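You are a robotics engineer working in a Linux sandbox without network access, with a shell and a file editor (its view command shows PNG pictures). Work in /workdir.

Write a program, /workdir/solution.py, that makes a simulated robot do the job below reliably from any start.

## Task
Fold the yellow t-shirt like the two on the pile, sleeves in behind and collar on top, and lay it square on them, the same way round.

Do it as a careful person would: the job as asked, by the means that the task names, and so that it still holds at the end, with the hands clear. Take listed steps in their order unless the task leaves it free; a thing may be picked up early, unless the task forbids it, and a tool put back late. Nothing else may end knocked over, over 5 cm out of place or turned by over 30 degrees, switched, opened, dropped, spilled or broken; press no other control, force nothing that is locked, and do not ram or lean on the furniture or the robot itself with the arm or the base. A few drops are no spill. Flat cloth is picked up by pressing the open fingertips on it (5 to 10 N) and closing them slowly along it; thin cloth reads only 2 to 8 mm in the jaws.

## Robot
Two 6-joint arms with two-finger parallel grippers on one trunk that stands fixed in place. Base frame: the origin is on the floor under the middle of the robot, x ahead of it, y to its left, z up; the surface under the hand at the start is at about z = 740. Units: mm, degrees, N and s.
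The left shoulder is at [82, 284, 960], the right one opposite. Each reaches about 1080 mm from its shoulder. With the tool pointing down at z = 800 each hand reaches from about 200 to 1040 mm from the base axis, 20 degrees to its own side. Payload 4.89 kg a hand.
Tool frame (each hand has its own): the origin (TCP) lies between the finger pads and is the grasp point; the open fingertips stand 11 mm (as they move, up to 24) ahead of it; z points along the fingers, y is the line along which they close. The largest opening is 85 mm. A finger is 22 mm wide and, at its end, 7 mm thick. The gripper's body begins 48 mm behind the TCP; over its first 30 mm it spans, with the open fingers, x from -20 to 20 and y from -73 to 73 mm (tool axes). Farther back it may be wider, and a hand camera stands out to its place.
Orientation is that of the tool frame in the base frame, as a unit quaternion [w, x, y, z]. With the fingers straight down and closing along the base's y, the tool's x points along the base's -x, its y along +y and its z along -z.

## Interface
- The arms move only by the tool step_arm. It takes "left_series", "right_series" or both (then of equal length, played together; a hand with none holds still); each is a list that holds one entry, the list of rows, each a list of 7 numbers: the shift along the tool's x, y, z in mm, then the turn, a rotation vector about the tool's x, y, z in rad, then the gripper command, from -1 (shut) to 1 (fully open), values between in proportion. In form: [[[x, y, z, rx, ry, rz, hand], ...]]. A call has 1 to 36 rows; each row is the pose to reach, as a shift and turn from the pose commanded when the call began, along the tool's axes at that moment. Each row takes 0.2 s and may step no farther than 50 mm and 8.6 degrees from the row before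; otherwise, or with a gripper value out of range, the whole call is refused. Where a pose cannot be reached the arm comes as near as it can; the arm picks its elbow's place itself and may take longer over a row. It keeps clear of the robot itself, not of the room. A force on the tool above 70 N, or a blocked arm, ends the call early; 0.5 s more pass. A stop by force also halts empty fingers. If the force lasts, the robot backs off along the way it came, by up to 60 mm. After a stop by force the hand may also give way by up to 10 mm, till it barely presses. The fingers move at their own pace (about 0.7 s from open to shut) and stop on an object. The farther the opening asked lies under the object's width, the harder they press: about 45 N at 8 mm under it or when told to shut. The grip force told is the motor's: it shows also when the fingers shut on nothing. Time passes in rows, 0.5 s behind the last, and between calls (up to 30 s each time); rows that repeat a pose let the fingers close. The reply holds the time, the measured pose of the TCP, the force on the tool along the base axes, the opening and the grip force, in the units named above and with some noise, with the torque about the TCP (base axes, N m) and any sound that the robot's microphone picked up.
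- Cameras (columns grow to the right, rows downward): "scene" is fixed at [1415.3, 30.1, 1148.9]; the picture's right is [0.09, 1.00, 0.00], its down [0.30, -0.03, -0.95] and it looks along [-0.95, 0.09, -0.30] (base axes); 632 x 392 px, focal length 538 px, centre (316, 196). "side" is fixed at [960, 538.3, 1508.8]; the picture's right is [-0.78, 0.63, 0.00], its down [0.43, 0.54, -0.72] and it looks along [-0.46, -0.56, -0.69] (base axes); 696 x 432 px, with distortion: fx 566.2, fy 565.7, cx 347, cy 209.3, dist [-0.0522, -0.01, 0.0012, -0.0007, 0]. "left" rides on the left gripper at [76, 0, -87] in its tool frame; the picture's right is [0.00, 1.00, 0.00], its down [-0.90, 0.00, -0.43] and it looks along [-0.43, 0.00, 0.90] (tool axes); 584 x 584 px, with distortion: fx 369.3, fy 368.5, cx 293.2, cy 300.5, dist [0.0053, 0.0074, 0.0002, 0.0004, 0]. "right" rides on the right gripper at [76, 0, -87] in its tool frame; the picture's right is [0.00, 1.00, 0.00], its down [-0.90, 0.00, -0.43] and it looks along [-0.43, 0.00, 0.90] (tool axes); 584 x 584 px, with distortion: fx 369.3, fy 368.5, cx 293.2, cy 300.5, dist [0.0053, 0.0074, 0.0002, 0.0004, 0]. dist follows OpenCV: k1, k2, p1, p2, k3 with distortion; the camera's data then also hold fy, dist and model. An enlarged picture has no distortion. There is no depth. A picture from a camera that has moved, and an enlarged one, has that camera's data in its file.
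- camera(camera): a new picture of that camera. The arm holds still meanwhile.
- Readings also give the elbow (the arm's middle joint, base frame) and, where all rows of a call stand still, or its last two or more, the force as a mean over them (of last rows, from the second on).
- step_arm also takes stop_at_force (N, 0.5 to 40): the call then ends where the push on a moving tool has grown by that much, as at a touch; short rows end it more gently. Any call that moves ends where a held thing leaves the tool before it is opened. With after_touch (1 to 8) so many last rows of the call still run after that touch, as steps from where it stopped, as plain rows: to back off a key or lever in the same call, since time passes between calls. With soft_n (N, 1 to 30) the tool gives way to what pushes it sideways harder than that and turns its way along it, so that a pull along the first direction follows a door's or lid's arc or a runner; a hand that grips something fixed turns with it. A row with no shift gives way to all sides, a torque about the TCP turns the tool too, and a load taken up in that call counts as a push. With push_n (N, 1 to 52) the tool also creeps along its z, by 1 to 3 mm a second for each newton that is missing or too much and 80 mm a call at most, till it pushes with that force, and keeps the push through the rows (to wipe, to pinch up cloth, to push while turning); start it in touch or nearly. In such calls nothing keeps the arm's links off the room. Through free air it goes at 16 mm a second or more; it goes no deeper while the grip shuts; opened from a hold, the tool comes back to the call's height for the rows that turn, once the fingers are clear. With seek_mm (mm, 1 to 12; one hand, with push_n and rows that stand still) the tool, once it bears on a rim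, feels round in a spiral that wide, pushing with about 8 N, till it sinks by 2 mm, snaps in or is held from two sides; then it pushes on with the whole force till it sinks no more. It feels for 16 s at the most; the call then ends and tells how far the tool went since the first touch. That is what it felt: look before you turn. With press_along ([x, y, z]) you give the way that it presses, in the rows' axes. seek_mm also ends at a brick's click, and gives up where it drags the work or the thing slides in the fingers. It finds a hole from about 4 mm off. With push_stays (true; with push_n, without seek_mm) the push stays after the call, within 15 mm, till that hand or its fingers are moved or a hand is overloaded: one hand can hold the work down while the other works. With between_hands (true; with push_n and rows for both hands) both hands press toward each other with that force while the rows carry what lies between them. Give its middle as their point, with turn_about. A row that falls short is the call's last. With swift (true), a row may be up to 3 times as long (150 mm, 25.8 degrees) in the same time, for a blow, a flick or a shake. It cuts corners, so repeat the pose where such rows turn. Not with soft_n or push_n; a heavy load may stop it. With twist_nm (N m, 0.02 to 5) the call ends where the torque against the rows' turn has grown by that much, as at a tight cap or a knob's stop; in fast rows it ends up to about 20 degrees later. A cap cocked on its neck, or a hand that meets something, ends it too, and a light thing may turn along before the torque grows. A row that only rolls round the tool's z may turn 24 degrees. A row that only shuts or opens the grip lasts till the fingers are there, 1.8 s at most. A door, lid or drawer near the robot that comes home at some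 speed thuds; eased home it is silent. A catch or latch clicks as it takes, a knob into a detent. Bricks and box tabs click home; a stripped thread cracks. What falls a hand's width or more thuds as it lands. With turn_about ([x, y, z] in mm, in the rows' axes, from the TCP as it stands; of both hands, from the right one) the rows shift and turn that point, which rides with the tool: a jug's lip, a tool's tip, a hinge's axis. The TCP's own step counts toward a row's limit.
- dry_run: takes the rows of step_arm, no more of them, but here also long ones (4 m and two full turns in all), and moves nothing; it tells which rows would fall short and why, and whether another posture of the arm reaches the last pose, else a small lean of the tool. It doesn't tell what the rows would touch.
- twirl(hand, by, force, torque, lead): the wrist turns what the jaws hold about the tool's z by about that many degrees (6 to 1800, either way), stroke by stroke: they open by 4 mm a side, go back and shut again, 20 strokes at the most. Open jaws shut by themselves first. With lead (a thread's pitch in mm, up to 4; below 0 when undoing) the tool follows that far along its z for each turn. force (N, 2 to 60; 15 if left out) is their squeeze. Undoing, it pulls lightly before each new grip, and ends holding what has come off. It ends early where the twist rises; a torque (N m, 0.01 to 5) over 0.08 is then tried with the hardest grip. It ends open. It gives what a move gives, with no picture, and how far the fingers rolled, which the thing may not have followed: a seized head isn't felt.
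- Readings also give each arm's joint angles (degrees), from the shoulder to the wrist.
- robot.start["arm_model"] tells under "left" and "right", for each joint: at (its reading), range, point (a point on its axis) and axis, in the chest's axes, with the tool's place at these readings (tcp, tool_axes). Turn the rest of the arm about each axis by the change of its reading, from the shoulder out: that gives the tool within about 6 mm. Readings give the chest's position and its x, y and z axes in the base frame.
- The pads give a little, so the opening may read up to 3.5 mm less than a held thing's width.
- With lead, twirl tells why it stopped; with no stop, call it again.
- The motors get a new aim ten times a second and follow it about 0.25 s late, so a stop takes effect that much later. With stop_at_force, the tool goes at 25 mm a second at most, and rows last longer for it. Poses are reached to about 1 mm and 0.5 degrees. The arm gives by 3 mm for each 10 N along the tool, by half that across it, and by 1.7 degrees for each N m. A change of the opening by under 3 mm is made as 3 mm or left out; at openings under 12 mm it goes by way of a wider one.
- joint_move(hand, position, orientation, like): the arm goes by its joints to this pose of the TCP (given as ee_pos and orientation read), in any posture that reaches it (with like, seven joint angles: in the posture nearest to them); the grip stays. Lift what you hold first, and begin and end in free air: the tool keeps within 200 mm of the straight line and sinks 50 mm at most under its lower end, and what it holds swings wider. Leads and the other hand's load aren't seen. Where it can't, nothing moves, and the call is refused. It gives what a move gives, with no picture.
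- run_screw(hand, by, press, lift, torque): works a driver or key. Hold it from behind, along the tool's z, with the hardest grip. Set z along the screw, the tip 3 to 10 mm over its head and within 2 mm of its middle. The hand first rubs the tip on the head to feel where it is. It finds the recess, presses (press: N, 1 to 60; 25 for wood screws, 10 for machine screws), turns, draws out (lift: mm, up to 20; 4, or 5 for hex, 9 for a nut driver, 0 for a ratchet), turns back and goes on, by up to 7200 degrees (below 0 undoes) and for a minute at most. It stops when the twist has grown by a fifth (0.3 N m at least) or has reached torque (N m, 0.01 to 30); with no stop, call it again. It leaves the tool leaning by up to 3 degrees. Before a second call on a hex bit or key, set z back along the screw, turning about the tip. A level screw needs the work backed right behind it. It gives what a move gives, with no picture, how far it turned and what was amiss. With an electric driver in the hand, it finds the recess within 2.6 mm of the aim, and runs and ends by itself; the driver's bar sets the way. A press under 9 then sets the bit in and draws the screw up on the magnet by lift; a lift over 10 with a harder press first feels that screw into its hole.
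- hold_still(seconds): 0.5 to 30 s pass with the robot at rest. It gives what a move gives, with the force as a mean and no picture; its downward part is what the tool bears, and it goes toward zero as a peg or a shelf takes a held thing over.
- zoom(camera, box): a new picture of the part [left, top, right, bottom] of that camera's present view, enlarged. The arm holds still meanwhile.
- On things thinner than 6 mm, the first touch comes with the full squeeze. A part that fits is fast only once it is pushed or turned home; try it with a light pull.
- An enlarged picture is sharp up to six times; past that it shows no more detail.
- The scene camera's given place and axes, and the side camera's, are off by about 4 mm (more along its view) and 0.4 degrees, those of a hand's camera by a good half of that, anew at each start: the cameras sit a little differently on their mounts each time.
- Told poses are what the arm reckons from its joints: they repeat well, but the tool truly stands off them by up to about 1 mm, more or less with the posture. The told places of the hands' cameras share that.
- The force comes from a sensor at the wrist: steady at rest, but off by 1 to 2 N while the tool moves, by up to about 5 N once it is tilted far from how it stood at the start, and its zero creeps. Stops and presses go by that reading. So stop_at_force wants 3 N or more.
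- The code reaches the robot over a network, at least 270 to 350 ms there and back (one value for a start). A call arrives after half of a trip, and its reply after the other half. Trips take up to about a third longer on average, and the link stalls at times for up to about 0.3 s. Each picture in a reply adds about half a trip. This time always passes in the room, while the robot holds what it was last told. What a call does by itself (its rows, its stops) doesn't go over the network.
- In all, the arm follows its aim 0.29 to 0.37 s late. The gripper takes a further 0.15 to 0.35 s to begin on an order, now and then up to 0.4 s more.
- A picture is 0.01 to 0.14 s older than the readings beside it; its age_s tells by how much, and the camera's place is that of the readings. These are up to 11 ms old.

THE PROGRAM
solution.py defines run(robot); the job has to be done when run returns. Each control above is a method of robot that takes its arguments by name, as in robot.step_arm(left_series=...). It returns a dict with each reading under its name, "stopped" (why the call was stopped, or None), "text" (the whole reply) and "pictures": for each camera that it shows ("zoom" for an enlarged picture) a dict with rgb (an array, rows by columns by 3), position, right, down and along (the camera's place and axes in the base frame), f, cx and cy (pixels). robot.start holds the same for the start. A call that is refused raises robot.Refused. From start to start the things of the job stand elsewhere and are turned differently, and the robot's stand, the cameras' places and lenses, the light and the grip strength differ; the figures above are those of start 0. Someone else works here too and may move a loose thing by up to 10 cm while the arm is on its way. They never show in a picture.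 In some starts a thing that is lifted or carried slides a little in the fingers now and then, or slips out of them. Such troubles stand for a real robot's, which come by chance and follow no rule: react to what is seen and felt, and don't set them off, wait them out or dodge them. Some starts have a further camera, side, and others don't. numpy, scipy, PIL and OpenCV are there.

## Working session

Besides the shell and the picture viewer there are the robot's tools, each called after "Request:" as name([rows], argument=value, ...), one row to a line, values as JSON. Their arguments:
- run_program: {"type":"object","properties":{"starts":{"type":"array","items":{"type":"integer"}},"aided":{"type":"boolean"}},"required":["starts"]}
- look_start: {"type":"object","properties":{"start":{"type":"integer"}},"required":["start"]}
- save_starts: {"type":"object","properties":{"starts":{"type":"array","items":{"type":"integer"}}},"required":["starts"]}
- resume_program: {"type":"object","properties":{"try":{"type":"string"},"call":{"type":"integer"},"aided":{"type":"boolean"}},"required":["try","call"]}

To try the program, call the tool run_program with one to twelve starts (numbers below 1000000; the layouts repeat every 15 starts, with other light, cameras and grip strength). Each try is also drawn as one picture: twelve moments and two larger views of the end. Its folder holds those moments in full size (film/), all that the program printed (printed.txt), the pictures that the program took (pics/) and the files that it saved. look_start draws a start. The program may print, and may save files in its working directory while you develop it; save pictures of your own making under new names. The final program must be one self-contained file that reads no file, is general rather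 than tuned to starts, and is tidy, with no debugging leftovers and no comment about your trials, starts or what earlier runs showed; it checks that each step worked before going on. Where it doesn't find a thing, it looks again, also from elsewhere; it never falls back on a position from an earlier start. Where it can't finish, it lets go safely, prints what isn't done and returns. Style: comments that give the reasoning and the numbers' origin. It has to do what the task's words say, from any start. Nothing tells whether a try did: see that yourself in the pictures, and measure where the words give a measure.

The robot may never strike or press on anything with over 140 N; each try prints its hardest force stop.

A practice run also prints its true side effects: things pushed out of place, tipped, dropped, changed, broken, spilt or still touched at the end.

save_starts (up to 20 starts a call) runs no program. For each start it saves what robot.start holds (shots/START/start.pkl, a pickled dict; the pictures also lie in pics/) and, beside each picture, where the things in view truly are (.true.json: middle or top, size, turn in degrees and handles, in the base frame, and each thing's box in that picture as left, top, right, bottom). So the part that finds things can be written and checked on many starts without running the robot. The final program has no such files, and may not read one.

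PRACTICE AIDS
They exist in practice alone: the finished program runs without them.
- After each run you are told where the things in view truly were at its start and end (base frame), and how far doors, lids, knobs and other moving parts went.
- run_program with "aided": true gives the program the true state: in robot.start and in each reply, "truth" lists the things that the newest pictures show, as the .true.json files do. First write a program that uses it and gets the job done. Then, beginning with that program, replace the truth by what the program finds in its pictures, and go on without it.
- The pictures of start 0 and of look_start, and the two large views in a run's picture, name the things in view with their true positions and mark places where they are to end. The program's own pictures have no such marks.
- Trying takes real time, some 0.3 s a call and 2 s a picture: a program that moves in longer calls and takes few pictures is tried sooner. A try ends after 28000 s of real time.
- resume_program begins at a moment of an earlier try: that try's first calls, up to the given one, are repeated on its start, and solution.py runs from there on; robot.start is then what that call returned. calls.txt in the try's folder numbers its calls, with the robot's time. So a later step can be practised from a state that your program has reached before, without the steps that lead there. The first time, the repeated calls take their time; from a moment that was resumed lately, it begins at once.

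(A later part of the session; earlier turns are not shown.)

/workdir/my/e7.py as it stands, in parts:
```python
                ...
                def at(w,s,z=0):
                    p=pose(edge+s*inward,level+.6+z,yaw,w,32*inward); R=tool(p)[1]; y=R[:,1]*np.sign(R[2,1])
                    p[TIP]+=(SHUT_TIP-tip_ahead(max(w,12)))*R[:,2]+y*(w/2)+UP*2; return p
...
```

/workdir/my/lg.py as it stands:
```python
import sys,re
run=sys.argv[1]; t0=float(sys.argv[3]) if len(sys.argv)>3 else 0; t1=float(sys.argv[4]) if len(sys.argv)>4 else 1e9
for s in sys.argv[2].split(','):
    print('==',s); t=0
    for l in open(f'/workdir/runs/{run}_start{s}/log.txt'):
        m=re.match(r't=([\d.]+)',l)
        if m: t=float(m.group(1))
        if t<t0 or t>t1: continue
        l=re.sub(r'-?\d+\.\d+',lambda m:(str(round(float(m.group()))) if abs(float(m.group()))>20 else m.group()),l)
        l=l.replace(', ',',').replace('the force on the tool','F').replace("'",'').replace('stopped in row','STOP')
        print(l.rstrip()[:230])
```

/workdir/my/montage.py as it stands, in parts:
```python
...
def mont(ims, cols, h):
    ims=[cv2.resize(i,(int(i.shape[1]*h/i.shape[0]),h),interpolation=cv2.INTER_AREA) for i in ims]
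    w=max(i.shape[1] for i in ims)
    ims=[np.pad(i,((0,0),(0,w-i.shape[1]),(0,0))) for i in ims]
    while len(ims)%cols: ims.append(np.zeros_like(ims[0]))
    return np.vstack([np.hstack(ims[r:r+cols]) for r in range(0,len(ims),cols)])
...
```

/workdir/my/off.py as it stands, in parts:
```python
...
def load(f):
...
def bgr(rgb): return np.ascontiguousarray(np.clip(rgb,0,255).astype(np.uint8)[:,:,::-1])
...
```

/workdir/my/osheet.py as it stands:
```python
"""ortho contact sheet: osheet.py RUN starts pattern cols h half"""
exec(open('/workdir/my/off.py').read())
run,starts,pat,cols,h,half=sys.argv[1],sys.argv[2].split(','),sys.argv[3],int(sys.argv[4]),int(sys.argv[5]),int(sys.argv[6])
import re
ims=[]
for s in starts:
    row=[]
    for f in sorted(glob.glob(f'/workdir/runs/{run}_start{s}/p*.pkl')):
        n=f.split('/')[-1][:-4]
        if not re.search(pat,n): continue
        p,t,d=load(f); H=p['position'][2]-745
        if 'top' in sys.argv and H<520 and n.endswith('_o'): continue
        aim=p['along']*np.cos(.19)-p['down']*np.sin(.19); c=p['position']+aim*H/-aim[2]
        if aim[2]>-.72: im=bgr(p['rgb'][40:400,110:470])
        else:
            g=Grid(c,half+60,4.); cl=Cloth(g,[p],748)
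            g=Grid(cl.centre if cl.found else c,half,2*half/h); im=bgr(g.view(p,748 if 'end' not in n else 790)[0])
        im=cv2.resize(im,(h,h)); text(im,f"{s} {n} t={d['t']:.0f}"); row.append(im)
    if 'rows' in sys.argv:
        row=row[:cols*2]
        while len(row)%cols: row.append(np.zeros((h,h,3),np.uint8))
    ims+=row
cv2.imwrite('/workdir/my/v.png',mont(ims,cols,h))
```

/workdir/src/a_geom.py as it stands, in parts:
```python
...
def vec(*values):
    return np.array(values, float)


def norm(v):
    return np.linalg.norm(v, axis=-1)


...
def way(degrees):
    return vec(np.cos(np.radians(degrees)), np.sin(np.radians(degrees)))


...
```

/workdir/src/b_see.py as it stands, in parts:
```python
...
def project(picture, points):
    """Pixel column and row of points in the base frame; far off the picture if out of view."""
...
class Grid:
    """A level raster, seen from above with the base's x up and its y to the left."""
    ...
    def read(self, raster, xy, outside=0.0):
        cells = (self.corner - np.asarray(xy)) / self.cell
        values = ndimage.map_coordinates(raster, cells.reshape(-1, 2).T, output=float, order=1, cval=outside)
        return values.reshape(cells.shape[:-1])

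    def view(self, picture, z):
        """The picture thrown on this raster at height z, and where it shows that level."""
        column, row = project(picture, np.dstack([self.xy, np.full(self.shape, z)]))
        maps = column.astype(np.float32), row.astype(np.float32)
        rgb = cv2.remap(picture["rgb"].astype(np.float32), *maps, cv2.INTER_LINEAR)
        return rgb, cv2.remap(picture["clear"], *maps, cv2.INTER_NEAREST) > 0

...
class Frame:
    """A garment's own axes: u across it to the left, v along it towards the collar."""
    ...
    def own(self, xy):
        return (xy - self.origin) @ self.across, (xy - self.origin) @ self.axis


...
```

View /workdir/my/v.png

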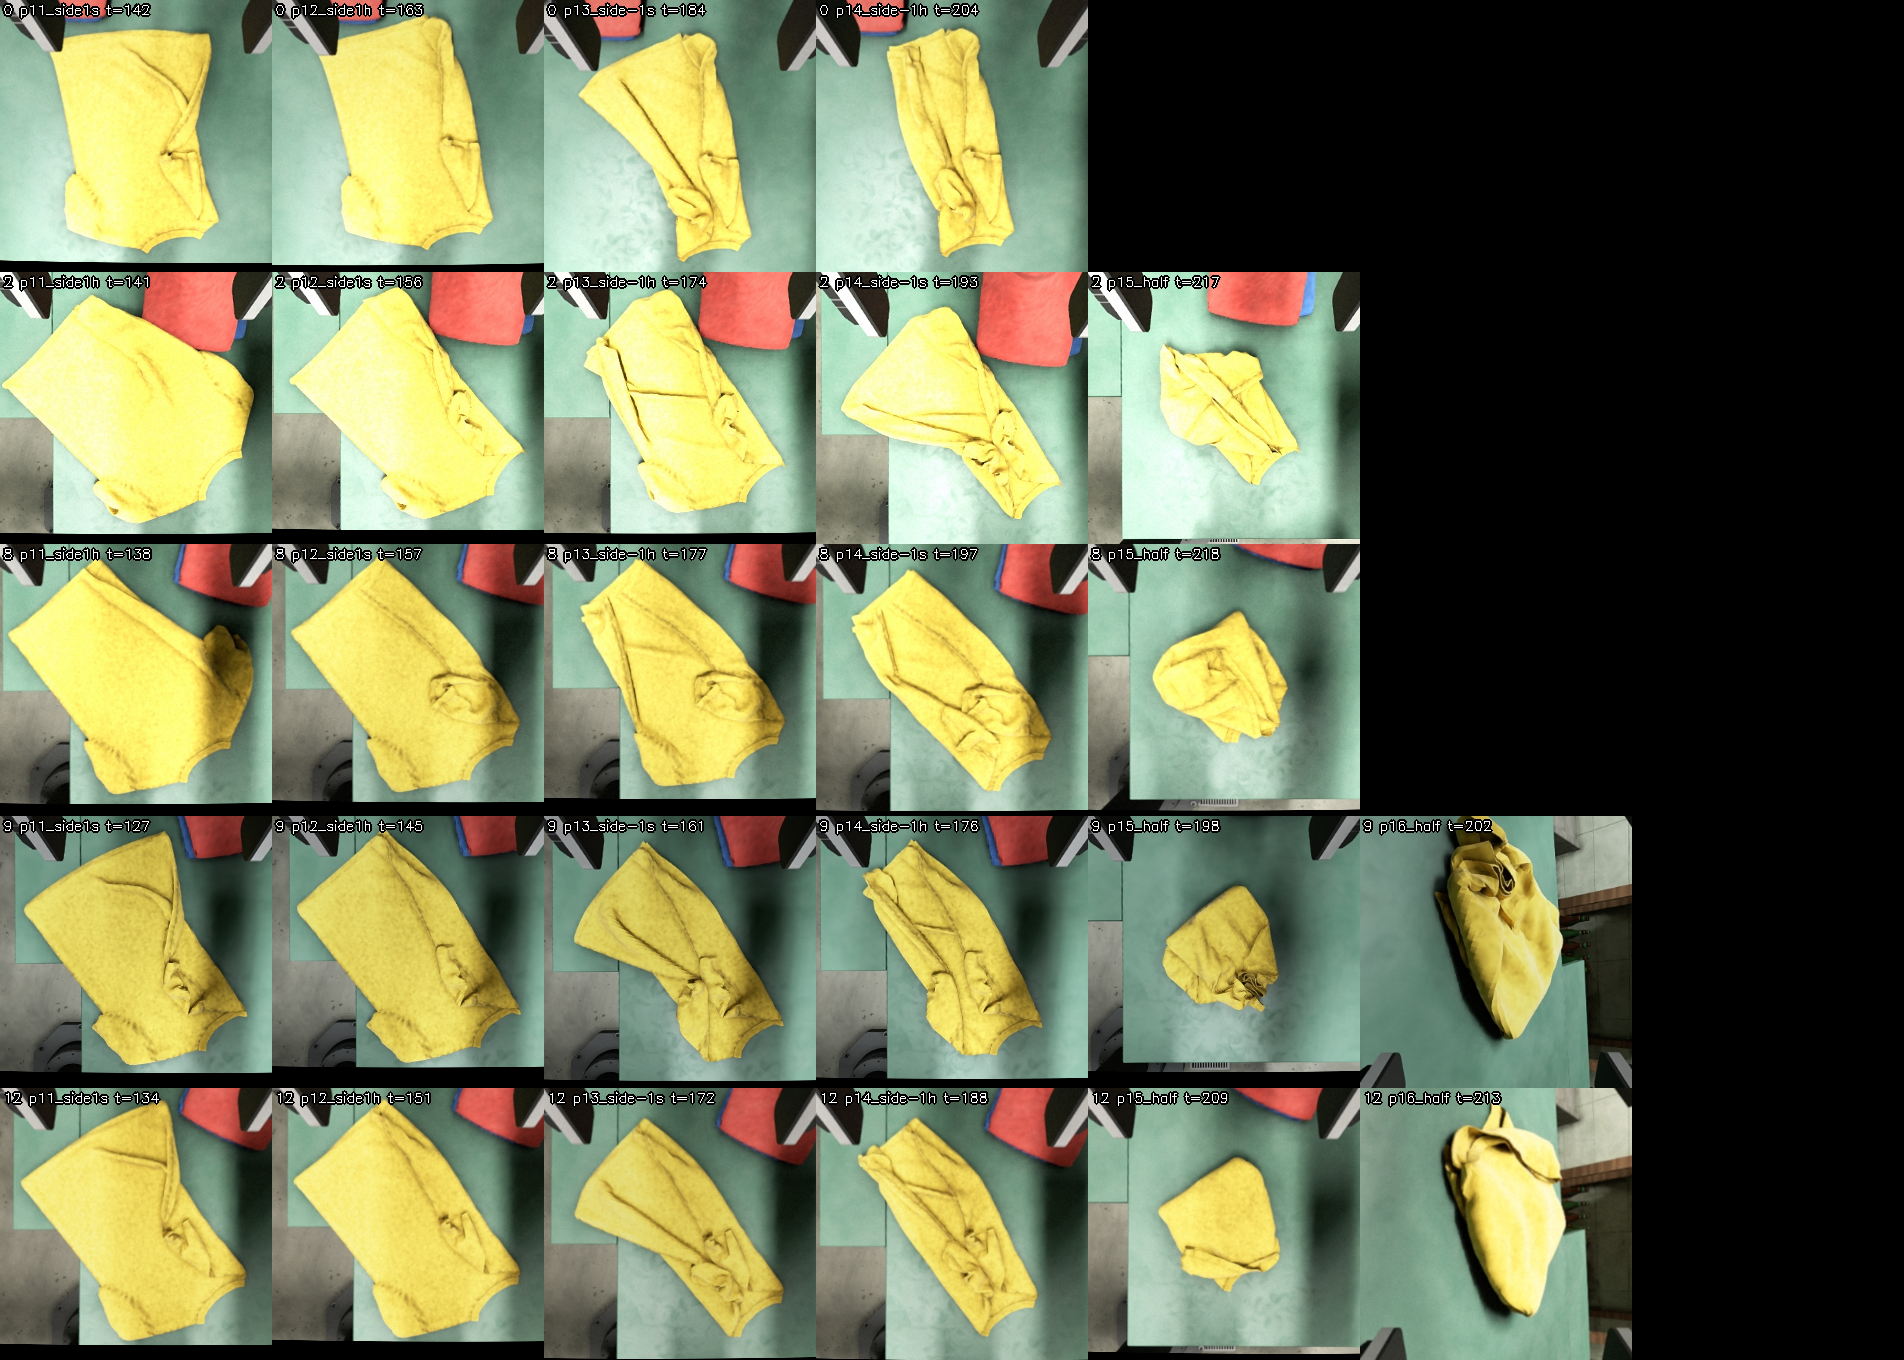

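```bash
cd /workdir; rm -f my/v.png; python3 my/osheet.py 007 5,7,13 'side|half|end' 5 380 250 rows; python3 my/lg.py 007 13 100 230 | cut -c1-200; python3 my/lg.py 007 0 0 112 | grep -v ^pic | cut -c1-150
```

```text
== 13
t=104 #40 real=5 | l16 [747,199,1146] F=[0.1,-0.3,0.0] w=32 | r16 [560,-342,893] F=[-0.2,-0.2,-0.6] w=32
t=107 #41 real=3 | r10 [534,-88,1254] F=[0.4,-0.2,-0.4] w=85
pic p10_o #43 {own_corners: [[763,-106,742],[563,-325,747],[311,-183,741],[517,73,741]],neck: [342,33,742],top_z: 770,lies_open: 0.9}
flat? 0.7 320 138 419 0.0
frame [665,-230] 143 160
fold2 (180,0)
t=127 #44 real=140 | l28 [312,-206,767] F=[-0.6,0.9,7.0] w=1.5 | r28 [557,-306,767] F=[0.0,0.7,12.1] w=7.2
t=131 #45 real=44 | l14 [443,-28,901] F=[0.6,-0.4,-0.4] w=32 | r14 [654,-236,899] F=[0.6,0.2,-1.1] w=32
t=136 #46 real=4 | l16 [443,-28,901] F=[0.6,-0.7,-0.2] w=32 | r16 [649,-321,1144] F=[-0.4,0.4,-0.8] w=32
t=138 #47 real=3 | l6 [548,-107,1107] F=[1.0,-0.3,0.4] w=85
pic p11_side1 #49 {own_corners: [[765,-116,742],[640,-267,755],[399,-88,772],[518,70,741]],neck: [343,14.0,742],top_z: 781,lies_open: 0.69}
fold2 (0,0)
t=152 #50 real=167 | l20 [518,103,767] F=[-3.3,-2.1,15.3] w=7.5 | r20 [747,-116,766] F=[-1.8,-0.3,10.0] w=5.2
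t=156 #51 real=148 | l13 [398,-56,899] F=[-0.2,0.7,-0.6] w=32 | r13 [656,-211,898] F=[-0.4,-0.5,-1.1] w=32
t=158 #52 real=4 | l7 [398,-57,899] F=[-0.3,0.0,-0.4] w=32 | r7 [660,-365,1144] F=[-0.2,-0.2,-0.3] w=32
t=160 #53 real=3 | l6 [548,-106,1106] F=[0.8,-0.8,0.3] w=85
pic p12_side-1 #55 {own_corners: [[693,-205,762],[654,-254,753],[401,-90,768],[446,-20.0,764]],neck: [349,17.0,742],top_z: 777,lies_open: 0.48}
top 416 -16.0
fold2 (0,180)
t=172 #56 real=117 | l28 [710,-180,767] F=[0.0,-0.4,5.8] w=3.5 | r28 [627,-286,769] F=[-3.2,1.4,12.2] w=2.0
t=179 #57 real=131 | l22 [348,93,908] F=[-0.8,0.1,-0.3] w=32 | r22 [264,-17,910] F=[-0.6,0.5,-0.8] w=32
t=181 #58 real=5 | l8 [348,92,908] F=[-0.9,0.0,-0.4] w=32 | r8 [271,-261,1145] F=[0.1,0.4,-0.2] w=32
t=186 #59 real=9 | l17 [472,-47,1105] F=[0.4,-0.3,-0.2] w=85
pic p13_half #61 {own_corners: [[334,59,742],[321,3.0,753],[395,-90,755],[453,-20.0,760]],neck: [360,10.0,742],top_z: 796,lies_open: 0.27}
t=189 #62 real=4 | l4 [472,-46,1105] F=[0.6,-0.6,0.3] w=85 | r4 [271,-421,1146] F=[0.0,0.7,-0.5] w=32
t=192 #63 real=4 | l6 [408,-169,882] F=[-0.3,0.1,-1.1] w=85
pic p14_half #65 {own_corners: [[334,59,742],[321,3.0,753],[395,-90,755],[453,-20.0,760]],neck: [360,10.0,742],top_z: 796,lies_open: 0.27}
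t=201 #66 real=111 | l31 [505,-103,764] F=[-2.2,1.5,10.4] w=6.0
t=206 #67 real=107 | l19 [894,138,1050] F=[-0.3,0.5,-1.7] w=4.5
t=212 #69 real=64 | l19 [610,-14,952] F=[-0.5,1.4,-0.5] w=34
t=214 #70 real=2 | l9 [764,77,1063] F=[0.7,-0.8,-0.3] w=85
pic p15_end #72 {own_corners: [[807,121,793],[837,57,785],[867,78,782],[703,71,793]],neck: [814,79,804],top_z: 833,lies_open: 0.24}
time up
== 0
start 0 (sh,along,mid,vert)
t=2.1 #1 real=3 | l6 [479,376,1273] F=[1.0,0.8,1.1] w=85 | r6 [478,-184,1272] F=[-1.3,-0.2,0.7] w=85
t=6.5 #5 real=3 | l5 [463,376,1273] F=[-0.5,-1.1,-0.3] w=85 | r5 [464,-184,1274] F=[0.7,-0.7,-1.7] w=85
t=12.2 #9 real=4 | r9 [828,-210,1073] F=[0.0,0.0,-0.6] w=85
t=16.4 #12 real=4 | r6 [834,-186,822] F=[0.0,-0.2,-0.1] w=85
t=18.8 #13 real=4 | r2 [835,-187,793] F=[-0.4,-0.6,-1.1] w=85 STOP 2 (right hand): F changed by as much as was asked; the
t=20 #14 real=4 | r3 [834,-186,913] F=[-0.2,-0.2,-0.7] w=85
t=23 #15 real=4 | r10 [479,-185,780] F=[0.0,-0.4,-0.1] w=85
t=26 #16 real=4 | r2 [479,-185,752] F=[-0.3,-0.5,0.6] w=85 STOP 2 (right hand): F changed by as much as was asked; the
t=28 #17 real=4 | r3 [479,-185,871] F=[-0.6,0.0,-1.0] w=85
pile [834,-188] -2.9 180 217 782 0.50213253 level 740 ([839,-186,771],-93)
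t=30 #18 real=4 | l7 [681,152,1279] F=[-0.5,0.3,-0.3] w=85
t=34 #21 real=4 | l6 [806,205,1082] F=[0.4,0.2,0.3] w=85
t=39 #24 real=5 | r9 [806,-68,1082] F=[-1.8,1.6,-0.3] w=85
lay 7.4 [320,-220] 190 (0,0)
t=57 #27 real=400 | l18 [754,187,764] F=[-1.1,0.1,2.6] w=4.3 | r18 [784,-20,768] F=[-0.8,0.4,9.3] w=5.0
t=61 #28 real=100 | l14 [680,-50,1108] F=[-0.6,-0.1,-1.1] w=4.0 | r14 [717,-257,1109] F=[0.3,0.0,-1.9] w=4.3
t=66 #29 real=76 | l10 [661,58,1109] F=[-0.1,-2.1,-1.2] w=4.0 | r10 [736,-365,1108] F=[-0.2,0.7,-2.7] w=4.3
t=68 #30 real=25 | l5 [659,66,1108] F=[-0.1,-3.5,-1.2] w=4.0 | r5 [738,-374,1109] F=[-0.6,2.5,-1.2] w=4.3 STOP 2 (right hand): F changed by as much as
t=74 #31 real=86 | l20 [263,-4,895] F=[-0.4,0.3,-0.6] w=32 | r20 [340,-440,894] F=[-1.3,-0.8,-0.9] w=32
t=77 #32 real=4 | l10 [264,75,1145] F=[-0.5,0.1,-0.4] w=32 | r10 [341,-440,893] F=[-0.9,-0.5,-0.8] w=32
t=80 #33 real=4 | r13 [533,-191,1257] F=[-0.8,-0.5,0.5] w=85
flat? 1.1 312 96 277 0.0
lay 5.1 [700,-320] 10 (0,0)
t=90 #36 real=52 | l24 [517,-78,766] F=[-0.3,0.8,4.6] w=3.3 | r24 [543,-334,767] F=[0.5,-0.2,4.7] w=2.6
t=95 #37 real=56 | l15 [220,-273,1189] F=[0.1,0.3,0.1] w=3.3 | r15 [265,-528,1189] F=[-0.8,0.0,0.1] w=2.6
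t=97 #38 real=19 | l3 [218,-257,1190] F=[0.8,-1.7,0.0] w=3.3 | r3 [269,-544,1189] F=[-1.5,1.8,0.2] w=2.6 STOP 3 (right hand): F changed by as much as 
t=103 #39 real=47 | l23 [691,-174,892] F=[-0.2,-0.2,0.2] w=32 | r23 [743,-457,896] F=[-0.6,-0.3,-0.2] w=32
t=106 #40 real=3 | l10 [691,-14,1142] F=[-0.1,0.0,0.0] w=32 | r10 [743,-457,896] F=[-0.9,-0.3,-1.0] w=32
t=110 #41 real=3 | r13 [548,-355,1258] F=[-1.3,-0.2,0.5] w=85
flat? 0.7 314 138 418 0.0
frame [714,-306] -166 157
fold right [503,-544] [464,-387] 180
```

View /workdir/my/v.png

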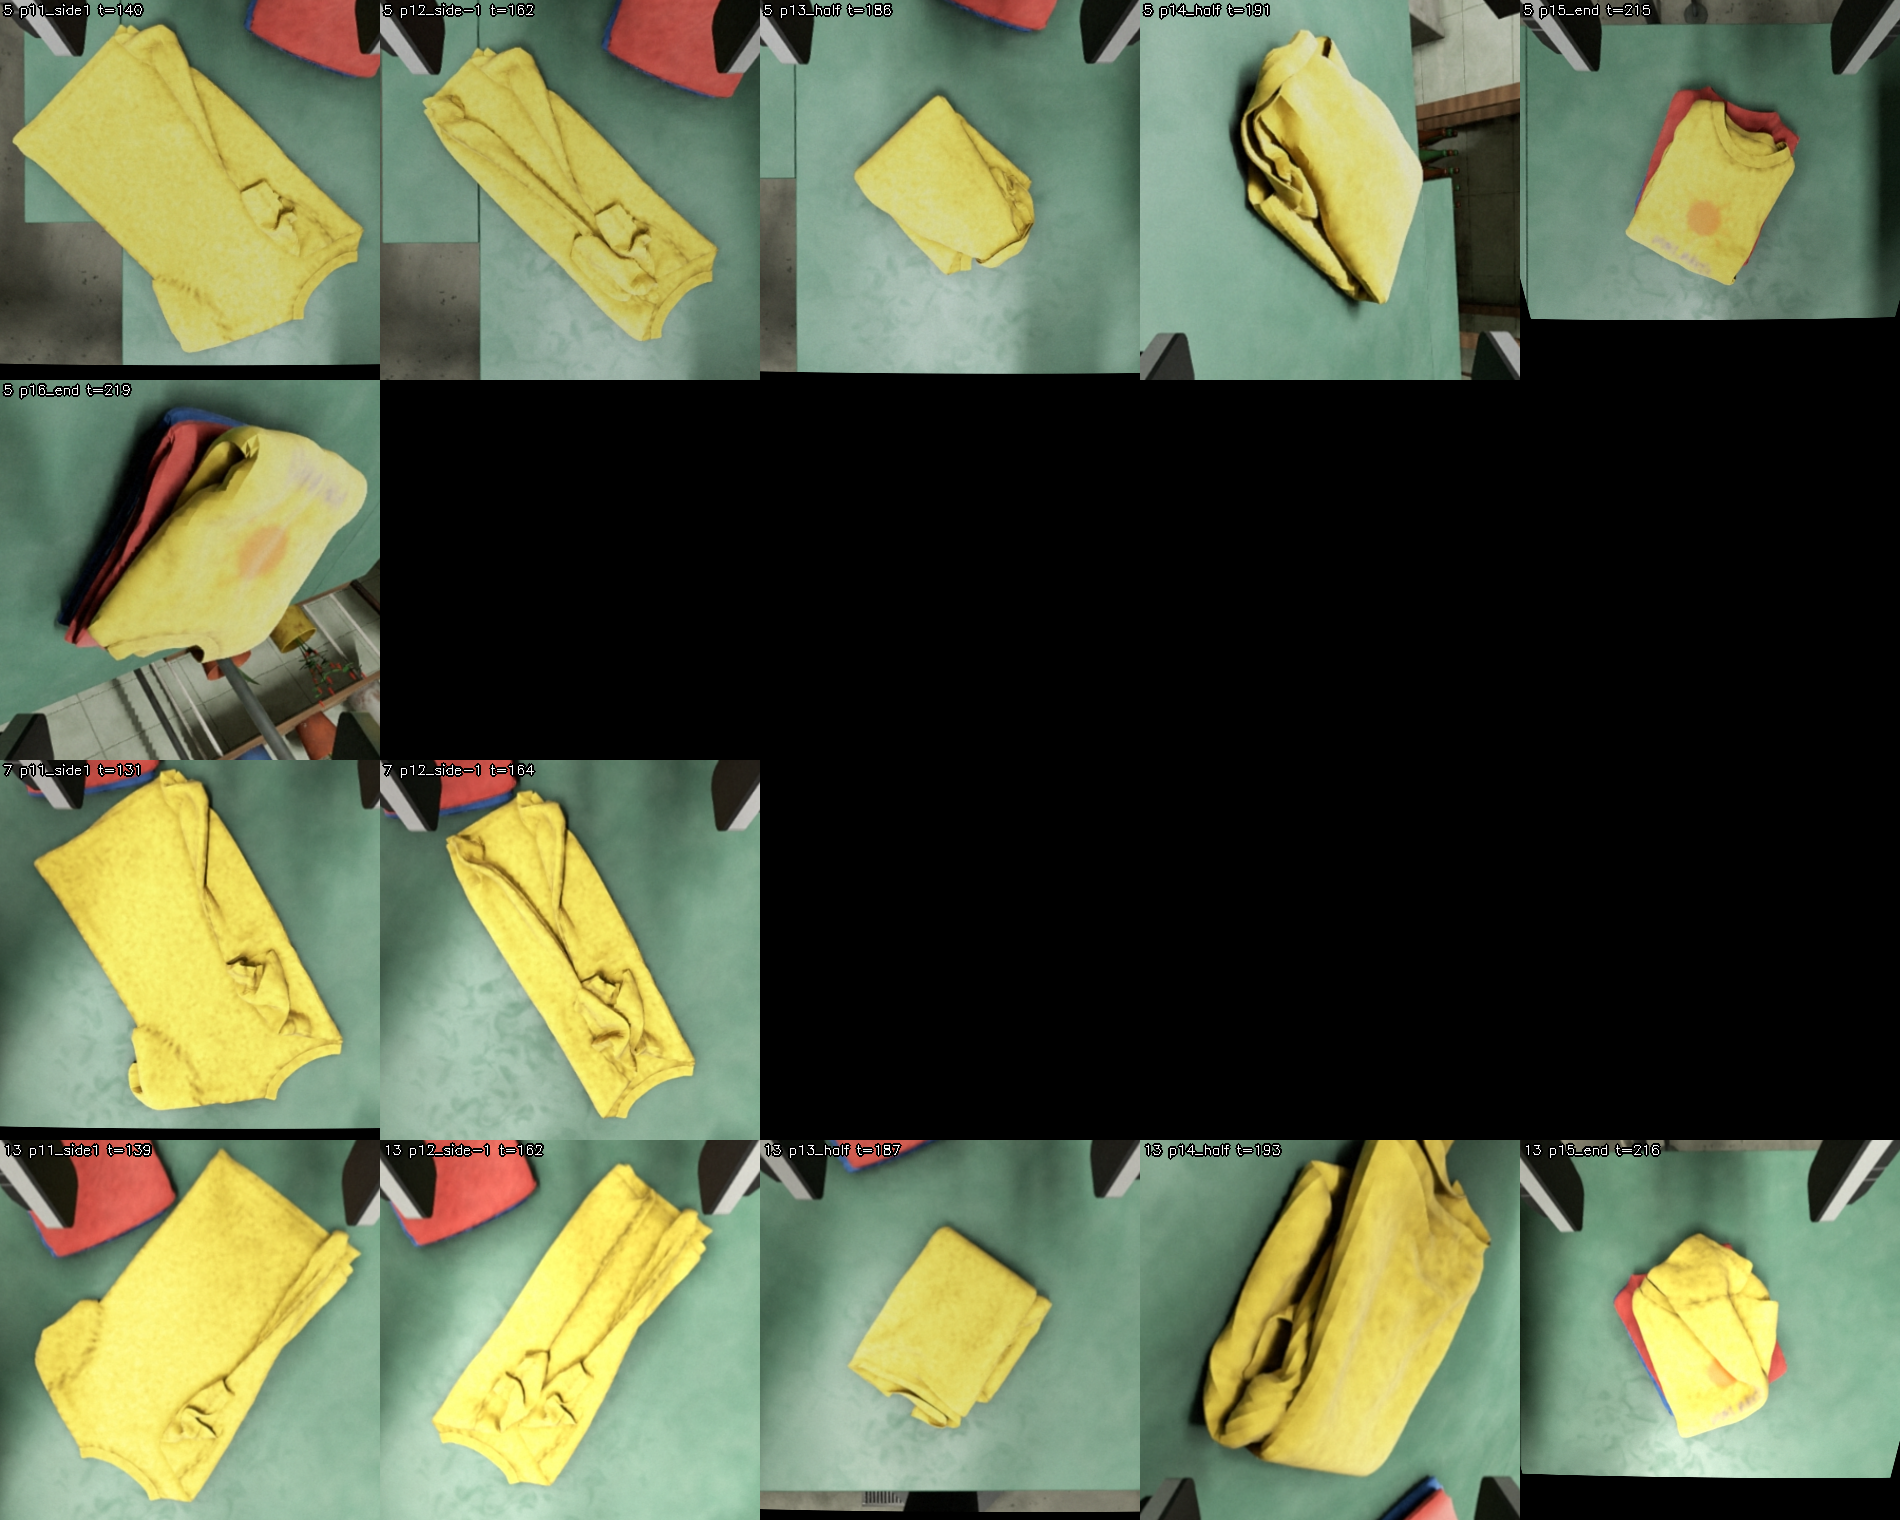

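```bash
cd /workdir; sed -n 24,60p runs/007_start5/calls.txt | cut -c1-150; ls runs/007_start5/film; grep '^t=' runs/007_start5/log.txt | awk '{print $1,$2,$3,$5}' | tr '\n' ';'; tail -2 runs/007_start5/log.txt
```

```text
24 39.2 s step_arm
25 40.6 s hold_still
26 41.0 s camera
27 52.0 s step_arm
28 56.5 s step_arm
29 62.9 s step_arm
30 64.8 s step_arm
31 70.5 s step_arm
32 73.5 s step_arm
33 77.1 s step_arm
34 78.5 s hold_still
35 78.8 s camera
36 92.1 s step_arm
37 95.5 s step_arm
38 97.4 s step_arm
39 103.7 s step_arm
40 106.1 s step_arm
41 110.2 s step_arm
42 111.6 s hold_still
43 111.9 s camera
44 125.2 s step_arm
45 130.3 s step_arm
46 134.5 s step_arm
47 138.9 s step_arm
48 140.3 s hold_still
49 140.6 s camera
50 151.3 s step_arm
51 156.4 s step_arm
52 158.8 s step_arm
53 161.1 s step_arm
54 162.4 s hold_still
55 162.8 s camera
56 165.8 s step_arm
57 176.6 s step_arm
58 182.7 s step_arm
59 185.0 s step_arm
60 186.4 s hold_still
00_0s.png
01_13s.png
02_26s.png
03_52s.png
04_70s.png
05_92s.png
06_104s.png
07_125s.png
08_151s.png
09_186s.png
10_204s.png
11_220s.png
t=2.3 #1 real=3 l6;t=6.8 #5 real=4 l5;t=12.6 #9 real=6 r9;t=16.8 #12 real=4 r6;t=19.2 #13 real=4 r2;t=20.9 #14 real=4 r3;t=23.7 #15 real=4 r9;t=26.1 #16 real=5 r2;t=27.8 #17 real=3 r3;t=30.9 #18 real=4 r10;t=35.3 #21 real=4 l7;t=39.2 #24 real=3 r5;t=52.0 #27 real=307 l18;t=56.5 #28 real=109 l13;t=62.9 #29 real=93 l10;t=64.8 #30 real=27 l5;t=70.5 #31 real=68 l20;t=73.5 #32 real=4 l10;t=77.1 #33 real=4 r13;t=92.1 #36 real=104 l25;t=95.5 #37 real=37 l12;t=97.4 #38 real=25 l3;t=103.7 #39 real=58 l23;t=106.1 #40 real=3 l7;t=110.2 #41 real=4 r16;t=125.2 #44 real=103 l29;t=130.3 #45 real=62 l17;t=134.5 #46 real=4 l16;t=138.9 #47 real=5 r17;t=151.3 #50 real=235 l20;t=156.4 #51 real=117 l17;t=158.8 #52 real=4 l7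;t=161.1 #53 real=4 r6;t=165.8 #56 real=4 l6;t=176.6 #57 real=171 r19;t=182.7 #58 real=170 r22;t=185.0 #59 real=4 r7;t=189.4 #62 real=4 r7;t=199.0 #65 real=101 r22;t=203.8 #66 real=171 r19;t=209.6 #68 real=102 r19;t=213.4 #69 real=6 r14;t=217.6 #72 real=6 r7;t=217.6 #72 real=6 | r7 [648, -374, 928] F=[0.7, -2.7, 0.4] w=85.3 
pic p16_end #74 {'own_corners': [[860.0, -221.0, 811.0], [809.0, -339.0, 789.0], [759.0, -272.0, 809.0], [812.0, -236.0, 822.0]], 'neck': [839.0, -300.0, 801.0], 'top_z': 840.0, 'lies_open': 0.21}
```

```bash
cd /workdir; cat > my/t5.py <<'E'
exec(open('/workdir/my/off.py').read())
ims=[]
for s,o,b in((5,(691.5,37.2),-137.2),(7,(662.3,-11.1),-149.9),(13,(665.4,-230.4),143.2)):
    F=Frame(o,way(b))
    for n in('p10','p11','p12'):
        p,t,d=load(glob.glob(f'runs/007_start{s}/{n}*.pkl')[0])
        V,U=np.meshgrid(np.arange(450,-50,-1.),np.arange(250,-250,-1.),indexing='ij'); xy=F.at(U,V)
        c,r=project(p,np.dstack([xy,np.full(U.shape,750.)])); im=bgr(cv2.remap(p['rgb'],c.astype('f4'),r.astype('f4'),cv2.INTER_CUBIC))
        for u in(-92,0,92): im[::4,250-u]=(255,0,0)
        for v in range(0,401,100): im[450-v,::6]=(255,0,0)
        for q in t['own_corners']+[t['neck']]:
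            u,v=F.own(np.array(q[:2])); cv2.circle(im,(int(250-u),int(450-v)),3,(0,0,255),-1)
        ims.append(im)
cv2.imwrite('my/v.png',mont(ims,3,500))
E
rm -f my/v.png; python3 my/t5.py
```

```text
(no output)
```

View /workdir/my/v.png

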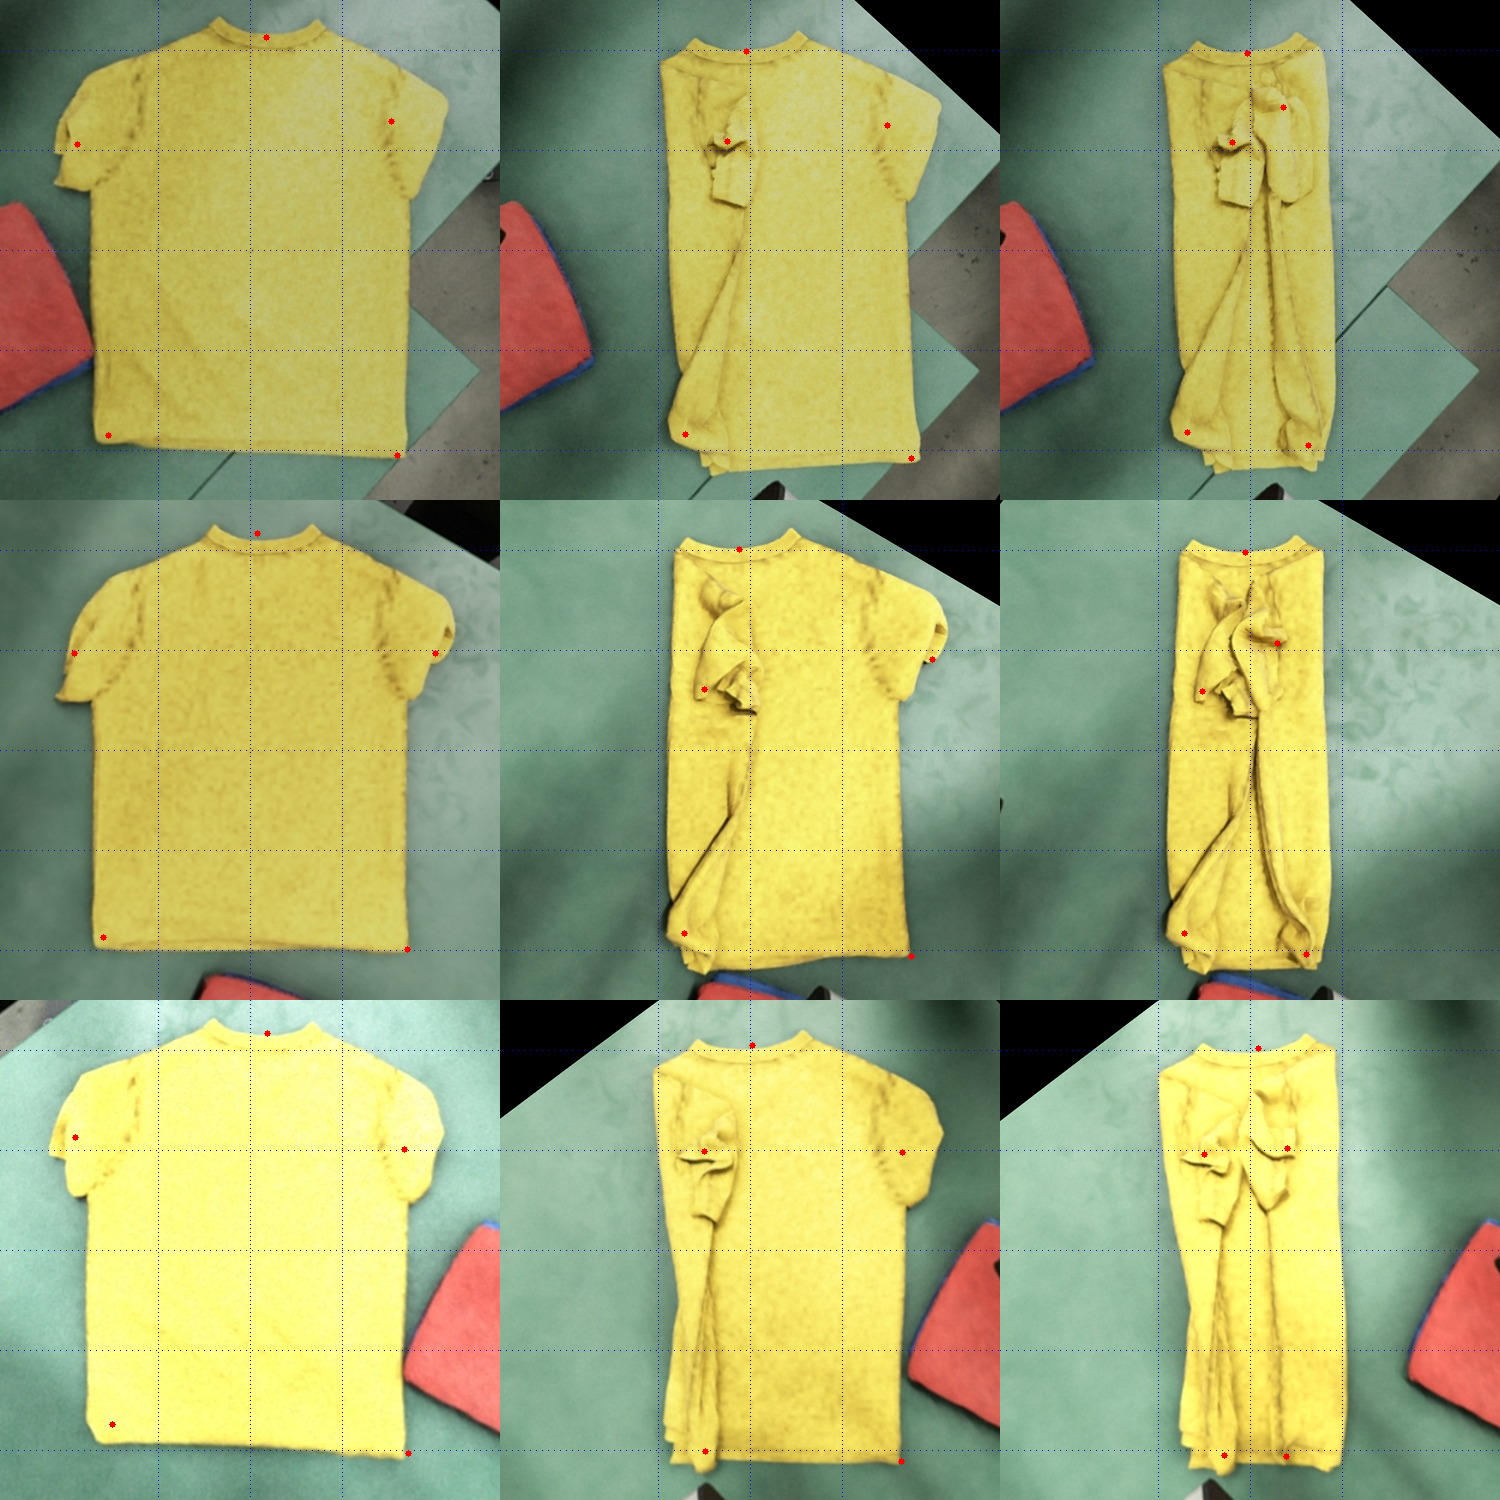

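```bash
cd /workdir; python3 my/lg.py 007 4 98 112 | grep -v ^pic | cut -c1-170; python3 my/lg.py 007 10 40 75 | grep -v ^pic| cut -c1-170;  python3 my/lg.py 007 10 150 170 | grep -v ^pic| cut -c1-170|head -8; python3 my/lg.py 007 7 160 170 | cut -c1-170;  python3 my/lg.py 007 3 145 160 | cut -c1-170
cat > my/t4.py <<'E'
exec(open('/workdir/my/off.py').read())
ims=[]
for s in (4,3,7,9,12,14):
    g=Grid(vec(650,-200),vec(600,950),5.)
    best=np.full(g.shape,1e9); M=np.zeros(g.shape+(3,),np.float32); mx=np.full(g.shape,-99.); mn=np.full(g.shape,99.)
    for f in sorted(glob.glob(f'runs/007_start{s}/p0[1-4]*.pkl')):
        p,t,_=load(f); rgb,seen=g.view(p,740); d=np.where(seen,norm(g.xy-p['position'][:2]),1e9); M[d<best]=rgb[d<best]; best=np.minimum(best,d)
        b=cv2.GaussianBlur(rgb,(0,0),1); gr=b[...,1]-(b[...,0]*.6+b[...,2]*.4); mx=np.where(seen,np.maximum(mx,gr),mx); mn=np.where(seen,np.minimum(mn,gr),mn)
    ims.append(bgr(M))
    for a in(mx,mn): ims.append(cv2.applyColorMap(np.clip((a+10)/50*255,0,255).astype(np.uint8),cv2.COLORMAP_JET))
cv2.imwrite('my/v.png',mont(ims,6,200))
E
rm -f my/v.png; python3 my/t4.py
```

```text
== 4
t=100 #40 real=3 | r15 [615,-283,1258] F=[0.7,-0.5,-0.4] w=85
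t=104 #43 real=2 | r5 [593,-148,1079] F=[0.7,-0.3,-0.5] w=85
t=108 #46 real=3 | r6 [592,-420,1081] F=[-0.3,-0.2,0.4] w=85
lay 12.0 [280,-440] 180 (0,-180)
== 10
t=54 #27 real=234 | l18 [666,94,765] F=[1.3,1.4,3.9] w=4.4 | r18 [755,-68,766] F=[-0.9,0.2,8.8] w=6.0
t=58 #28 real=104 | l15 [615,97,1109] F=[-0.7,0.4,-1.8] w=4.4 | r15 [733,-44,1108] F=[-0.1,0.5,0.1] w=4.8
t=64 #29 real=84 | l11 [536,191,1109] F=[0.6,-0.8,-2.0] w=4.4 | r11 [812,-138,1108] F=[-0.7,0.9,-0.4] w=4.8
t=66 #30 real=18 | l5 [531,197,1110] F=[0.8,-1.3,-1.6] w=4.0 | r5 [817,-144,1108] F=[-1.5,1.1,0.1] w=4.8 STOP 2 (right hand): F changed by as much as was asked; the
put down a pose is out of reach
t=68 #31 real=29 | l2 [531,197,1109] F=[-0.7,1.1,-1.1] w=50
t=75 #32 real=102 | r28 [480,-480,905] F=[-0.4,-0.3,-0.7] w=45
== 10
t=153 #57 real=368 | l30 [513,-242,770] F=[-0.2,-1.3,15.2] w=8.4 | r30 [477,-475,764] F=[-0.8,-0.3,6.9] w=4.8
t=158 #58 real=218 | l21 [598,118,1108] F=[1.1,-1.5,-1.6] w=7.6 | r21 [751,-63,1109] F=[-1.7,2.8,-1.0] w=4.8
t=159 #59 real=59 | l9 [595,122,1109] F=[1.8,-2.4,-1.7] w=7.6 | r9 [754,-65,1109] F=[-1.6,2.6,0.6] w=4.8 STOP 2 (left hand): F changed by as much as was asked; the c
t=163 #60 real=90 | l20 [322,-115,810] F=[0.4,-1.9,-1.8] w=7.6 | r20 [474,-299,808] F=[-1.4,1.3,-0.4] w=4.8 STOP 15 (left hand): the arm was blocked (arm near the other a
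put down STOP 15 (left hand): the arm was blocked (arm near the other arm); the commanded pose is now the measured one
t=167 #61 real=77 | l17 [322,-113,810] F=[-0.3,1.1,-2.3] w=6.8 | r17 [483,-292,1101] F=[-0.6,-0.4,0.0] w=0.0 STOP 15 (right hand): the held thing left the tool; the comma
Traceback (most recent call last):
== 7
t=160 #52 real=17 | l8 [642,-6,893] F=[0.2,1.4,-1.9] w=32 | r8 [395,-343,1144] F=[0.0,-0.5,-0.9] w=32
t=163 #53 real=6 | l8 [535,-111,1106] F=[0.1,0.2,-0.7] w=85
pic p12_side-1 #55 {own_corners: [[638,40,773],[681,-76,759],[462,-182,767],[383,-141,766]],neck: [321,-214,742],top_z: 788,lies_open: 0.45}
top 415 -22
fold left [671,-6.1] [304,-219] 0
Traceback (most recent call last):
  File "solution.py",line 1092,in run
    else: fold(job,F.at(0,v0+12),F.at(0,to(v0+12)),perp,44,onto=24)
          ~~~~^^^^^^^^^^^^^^^^^^^^^^^^^^^^^^^^^^^^^^^^^^^^^^^^^^^^^^^
  File "solution.py",line 1040,in fold
    H.make_way(hand,H.links(hand,H.rows({hand:w[0]+w[1]})[hand]))
    ~~~~~~~~~~^^^^^^^^^^^^^^^^^^^^^^^^^^^^^^^^^^^^^^^^^^^^^^^^^^^
  File "solution.py",line 610,in make_way
    raise Mishap("the arms are in each others way")
<run_path>.Mishap: the arms are in each others way

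== 3
t=158 #52 real=219 | l25 [304,-185,766] F=[1.0,0.5,9.5] w=8.2 | r25 [290,-471,765] F=[0.6,0.5,0.2] w=0.0
put down a pinch missed the cloth
```

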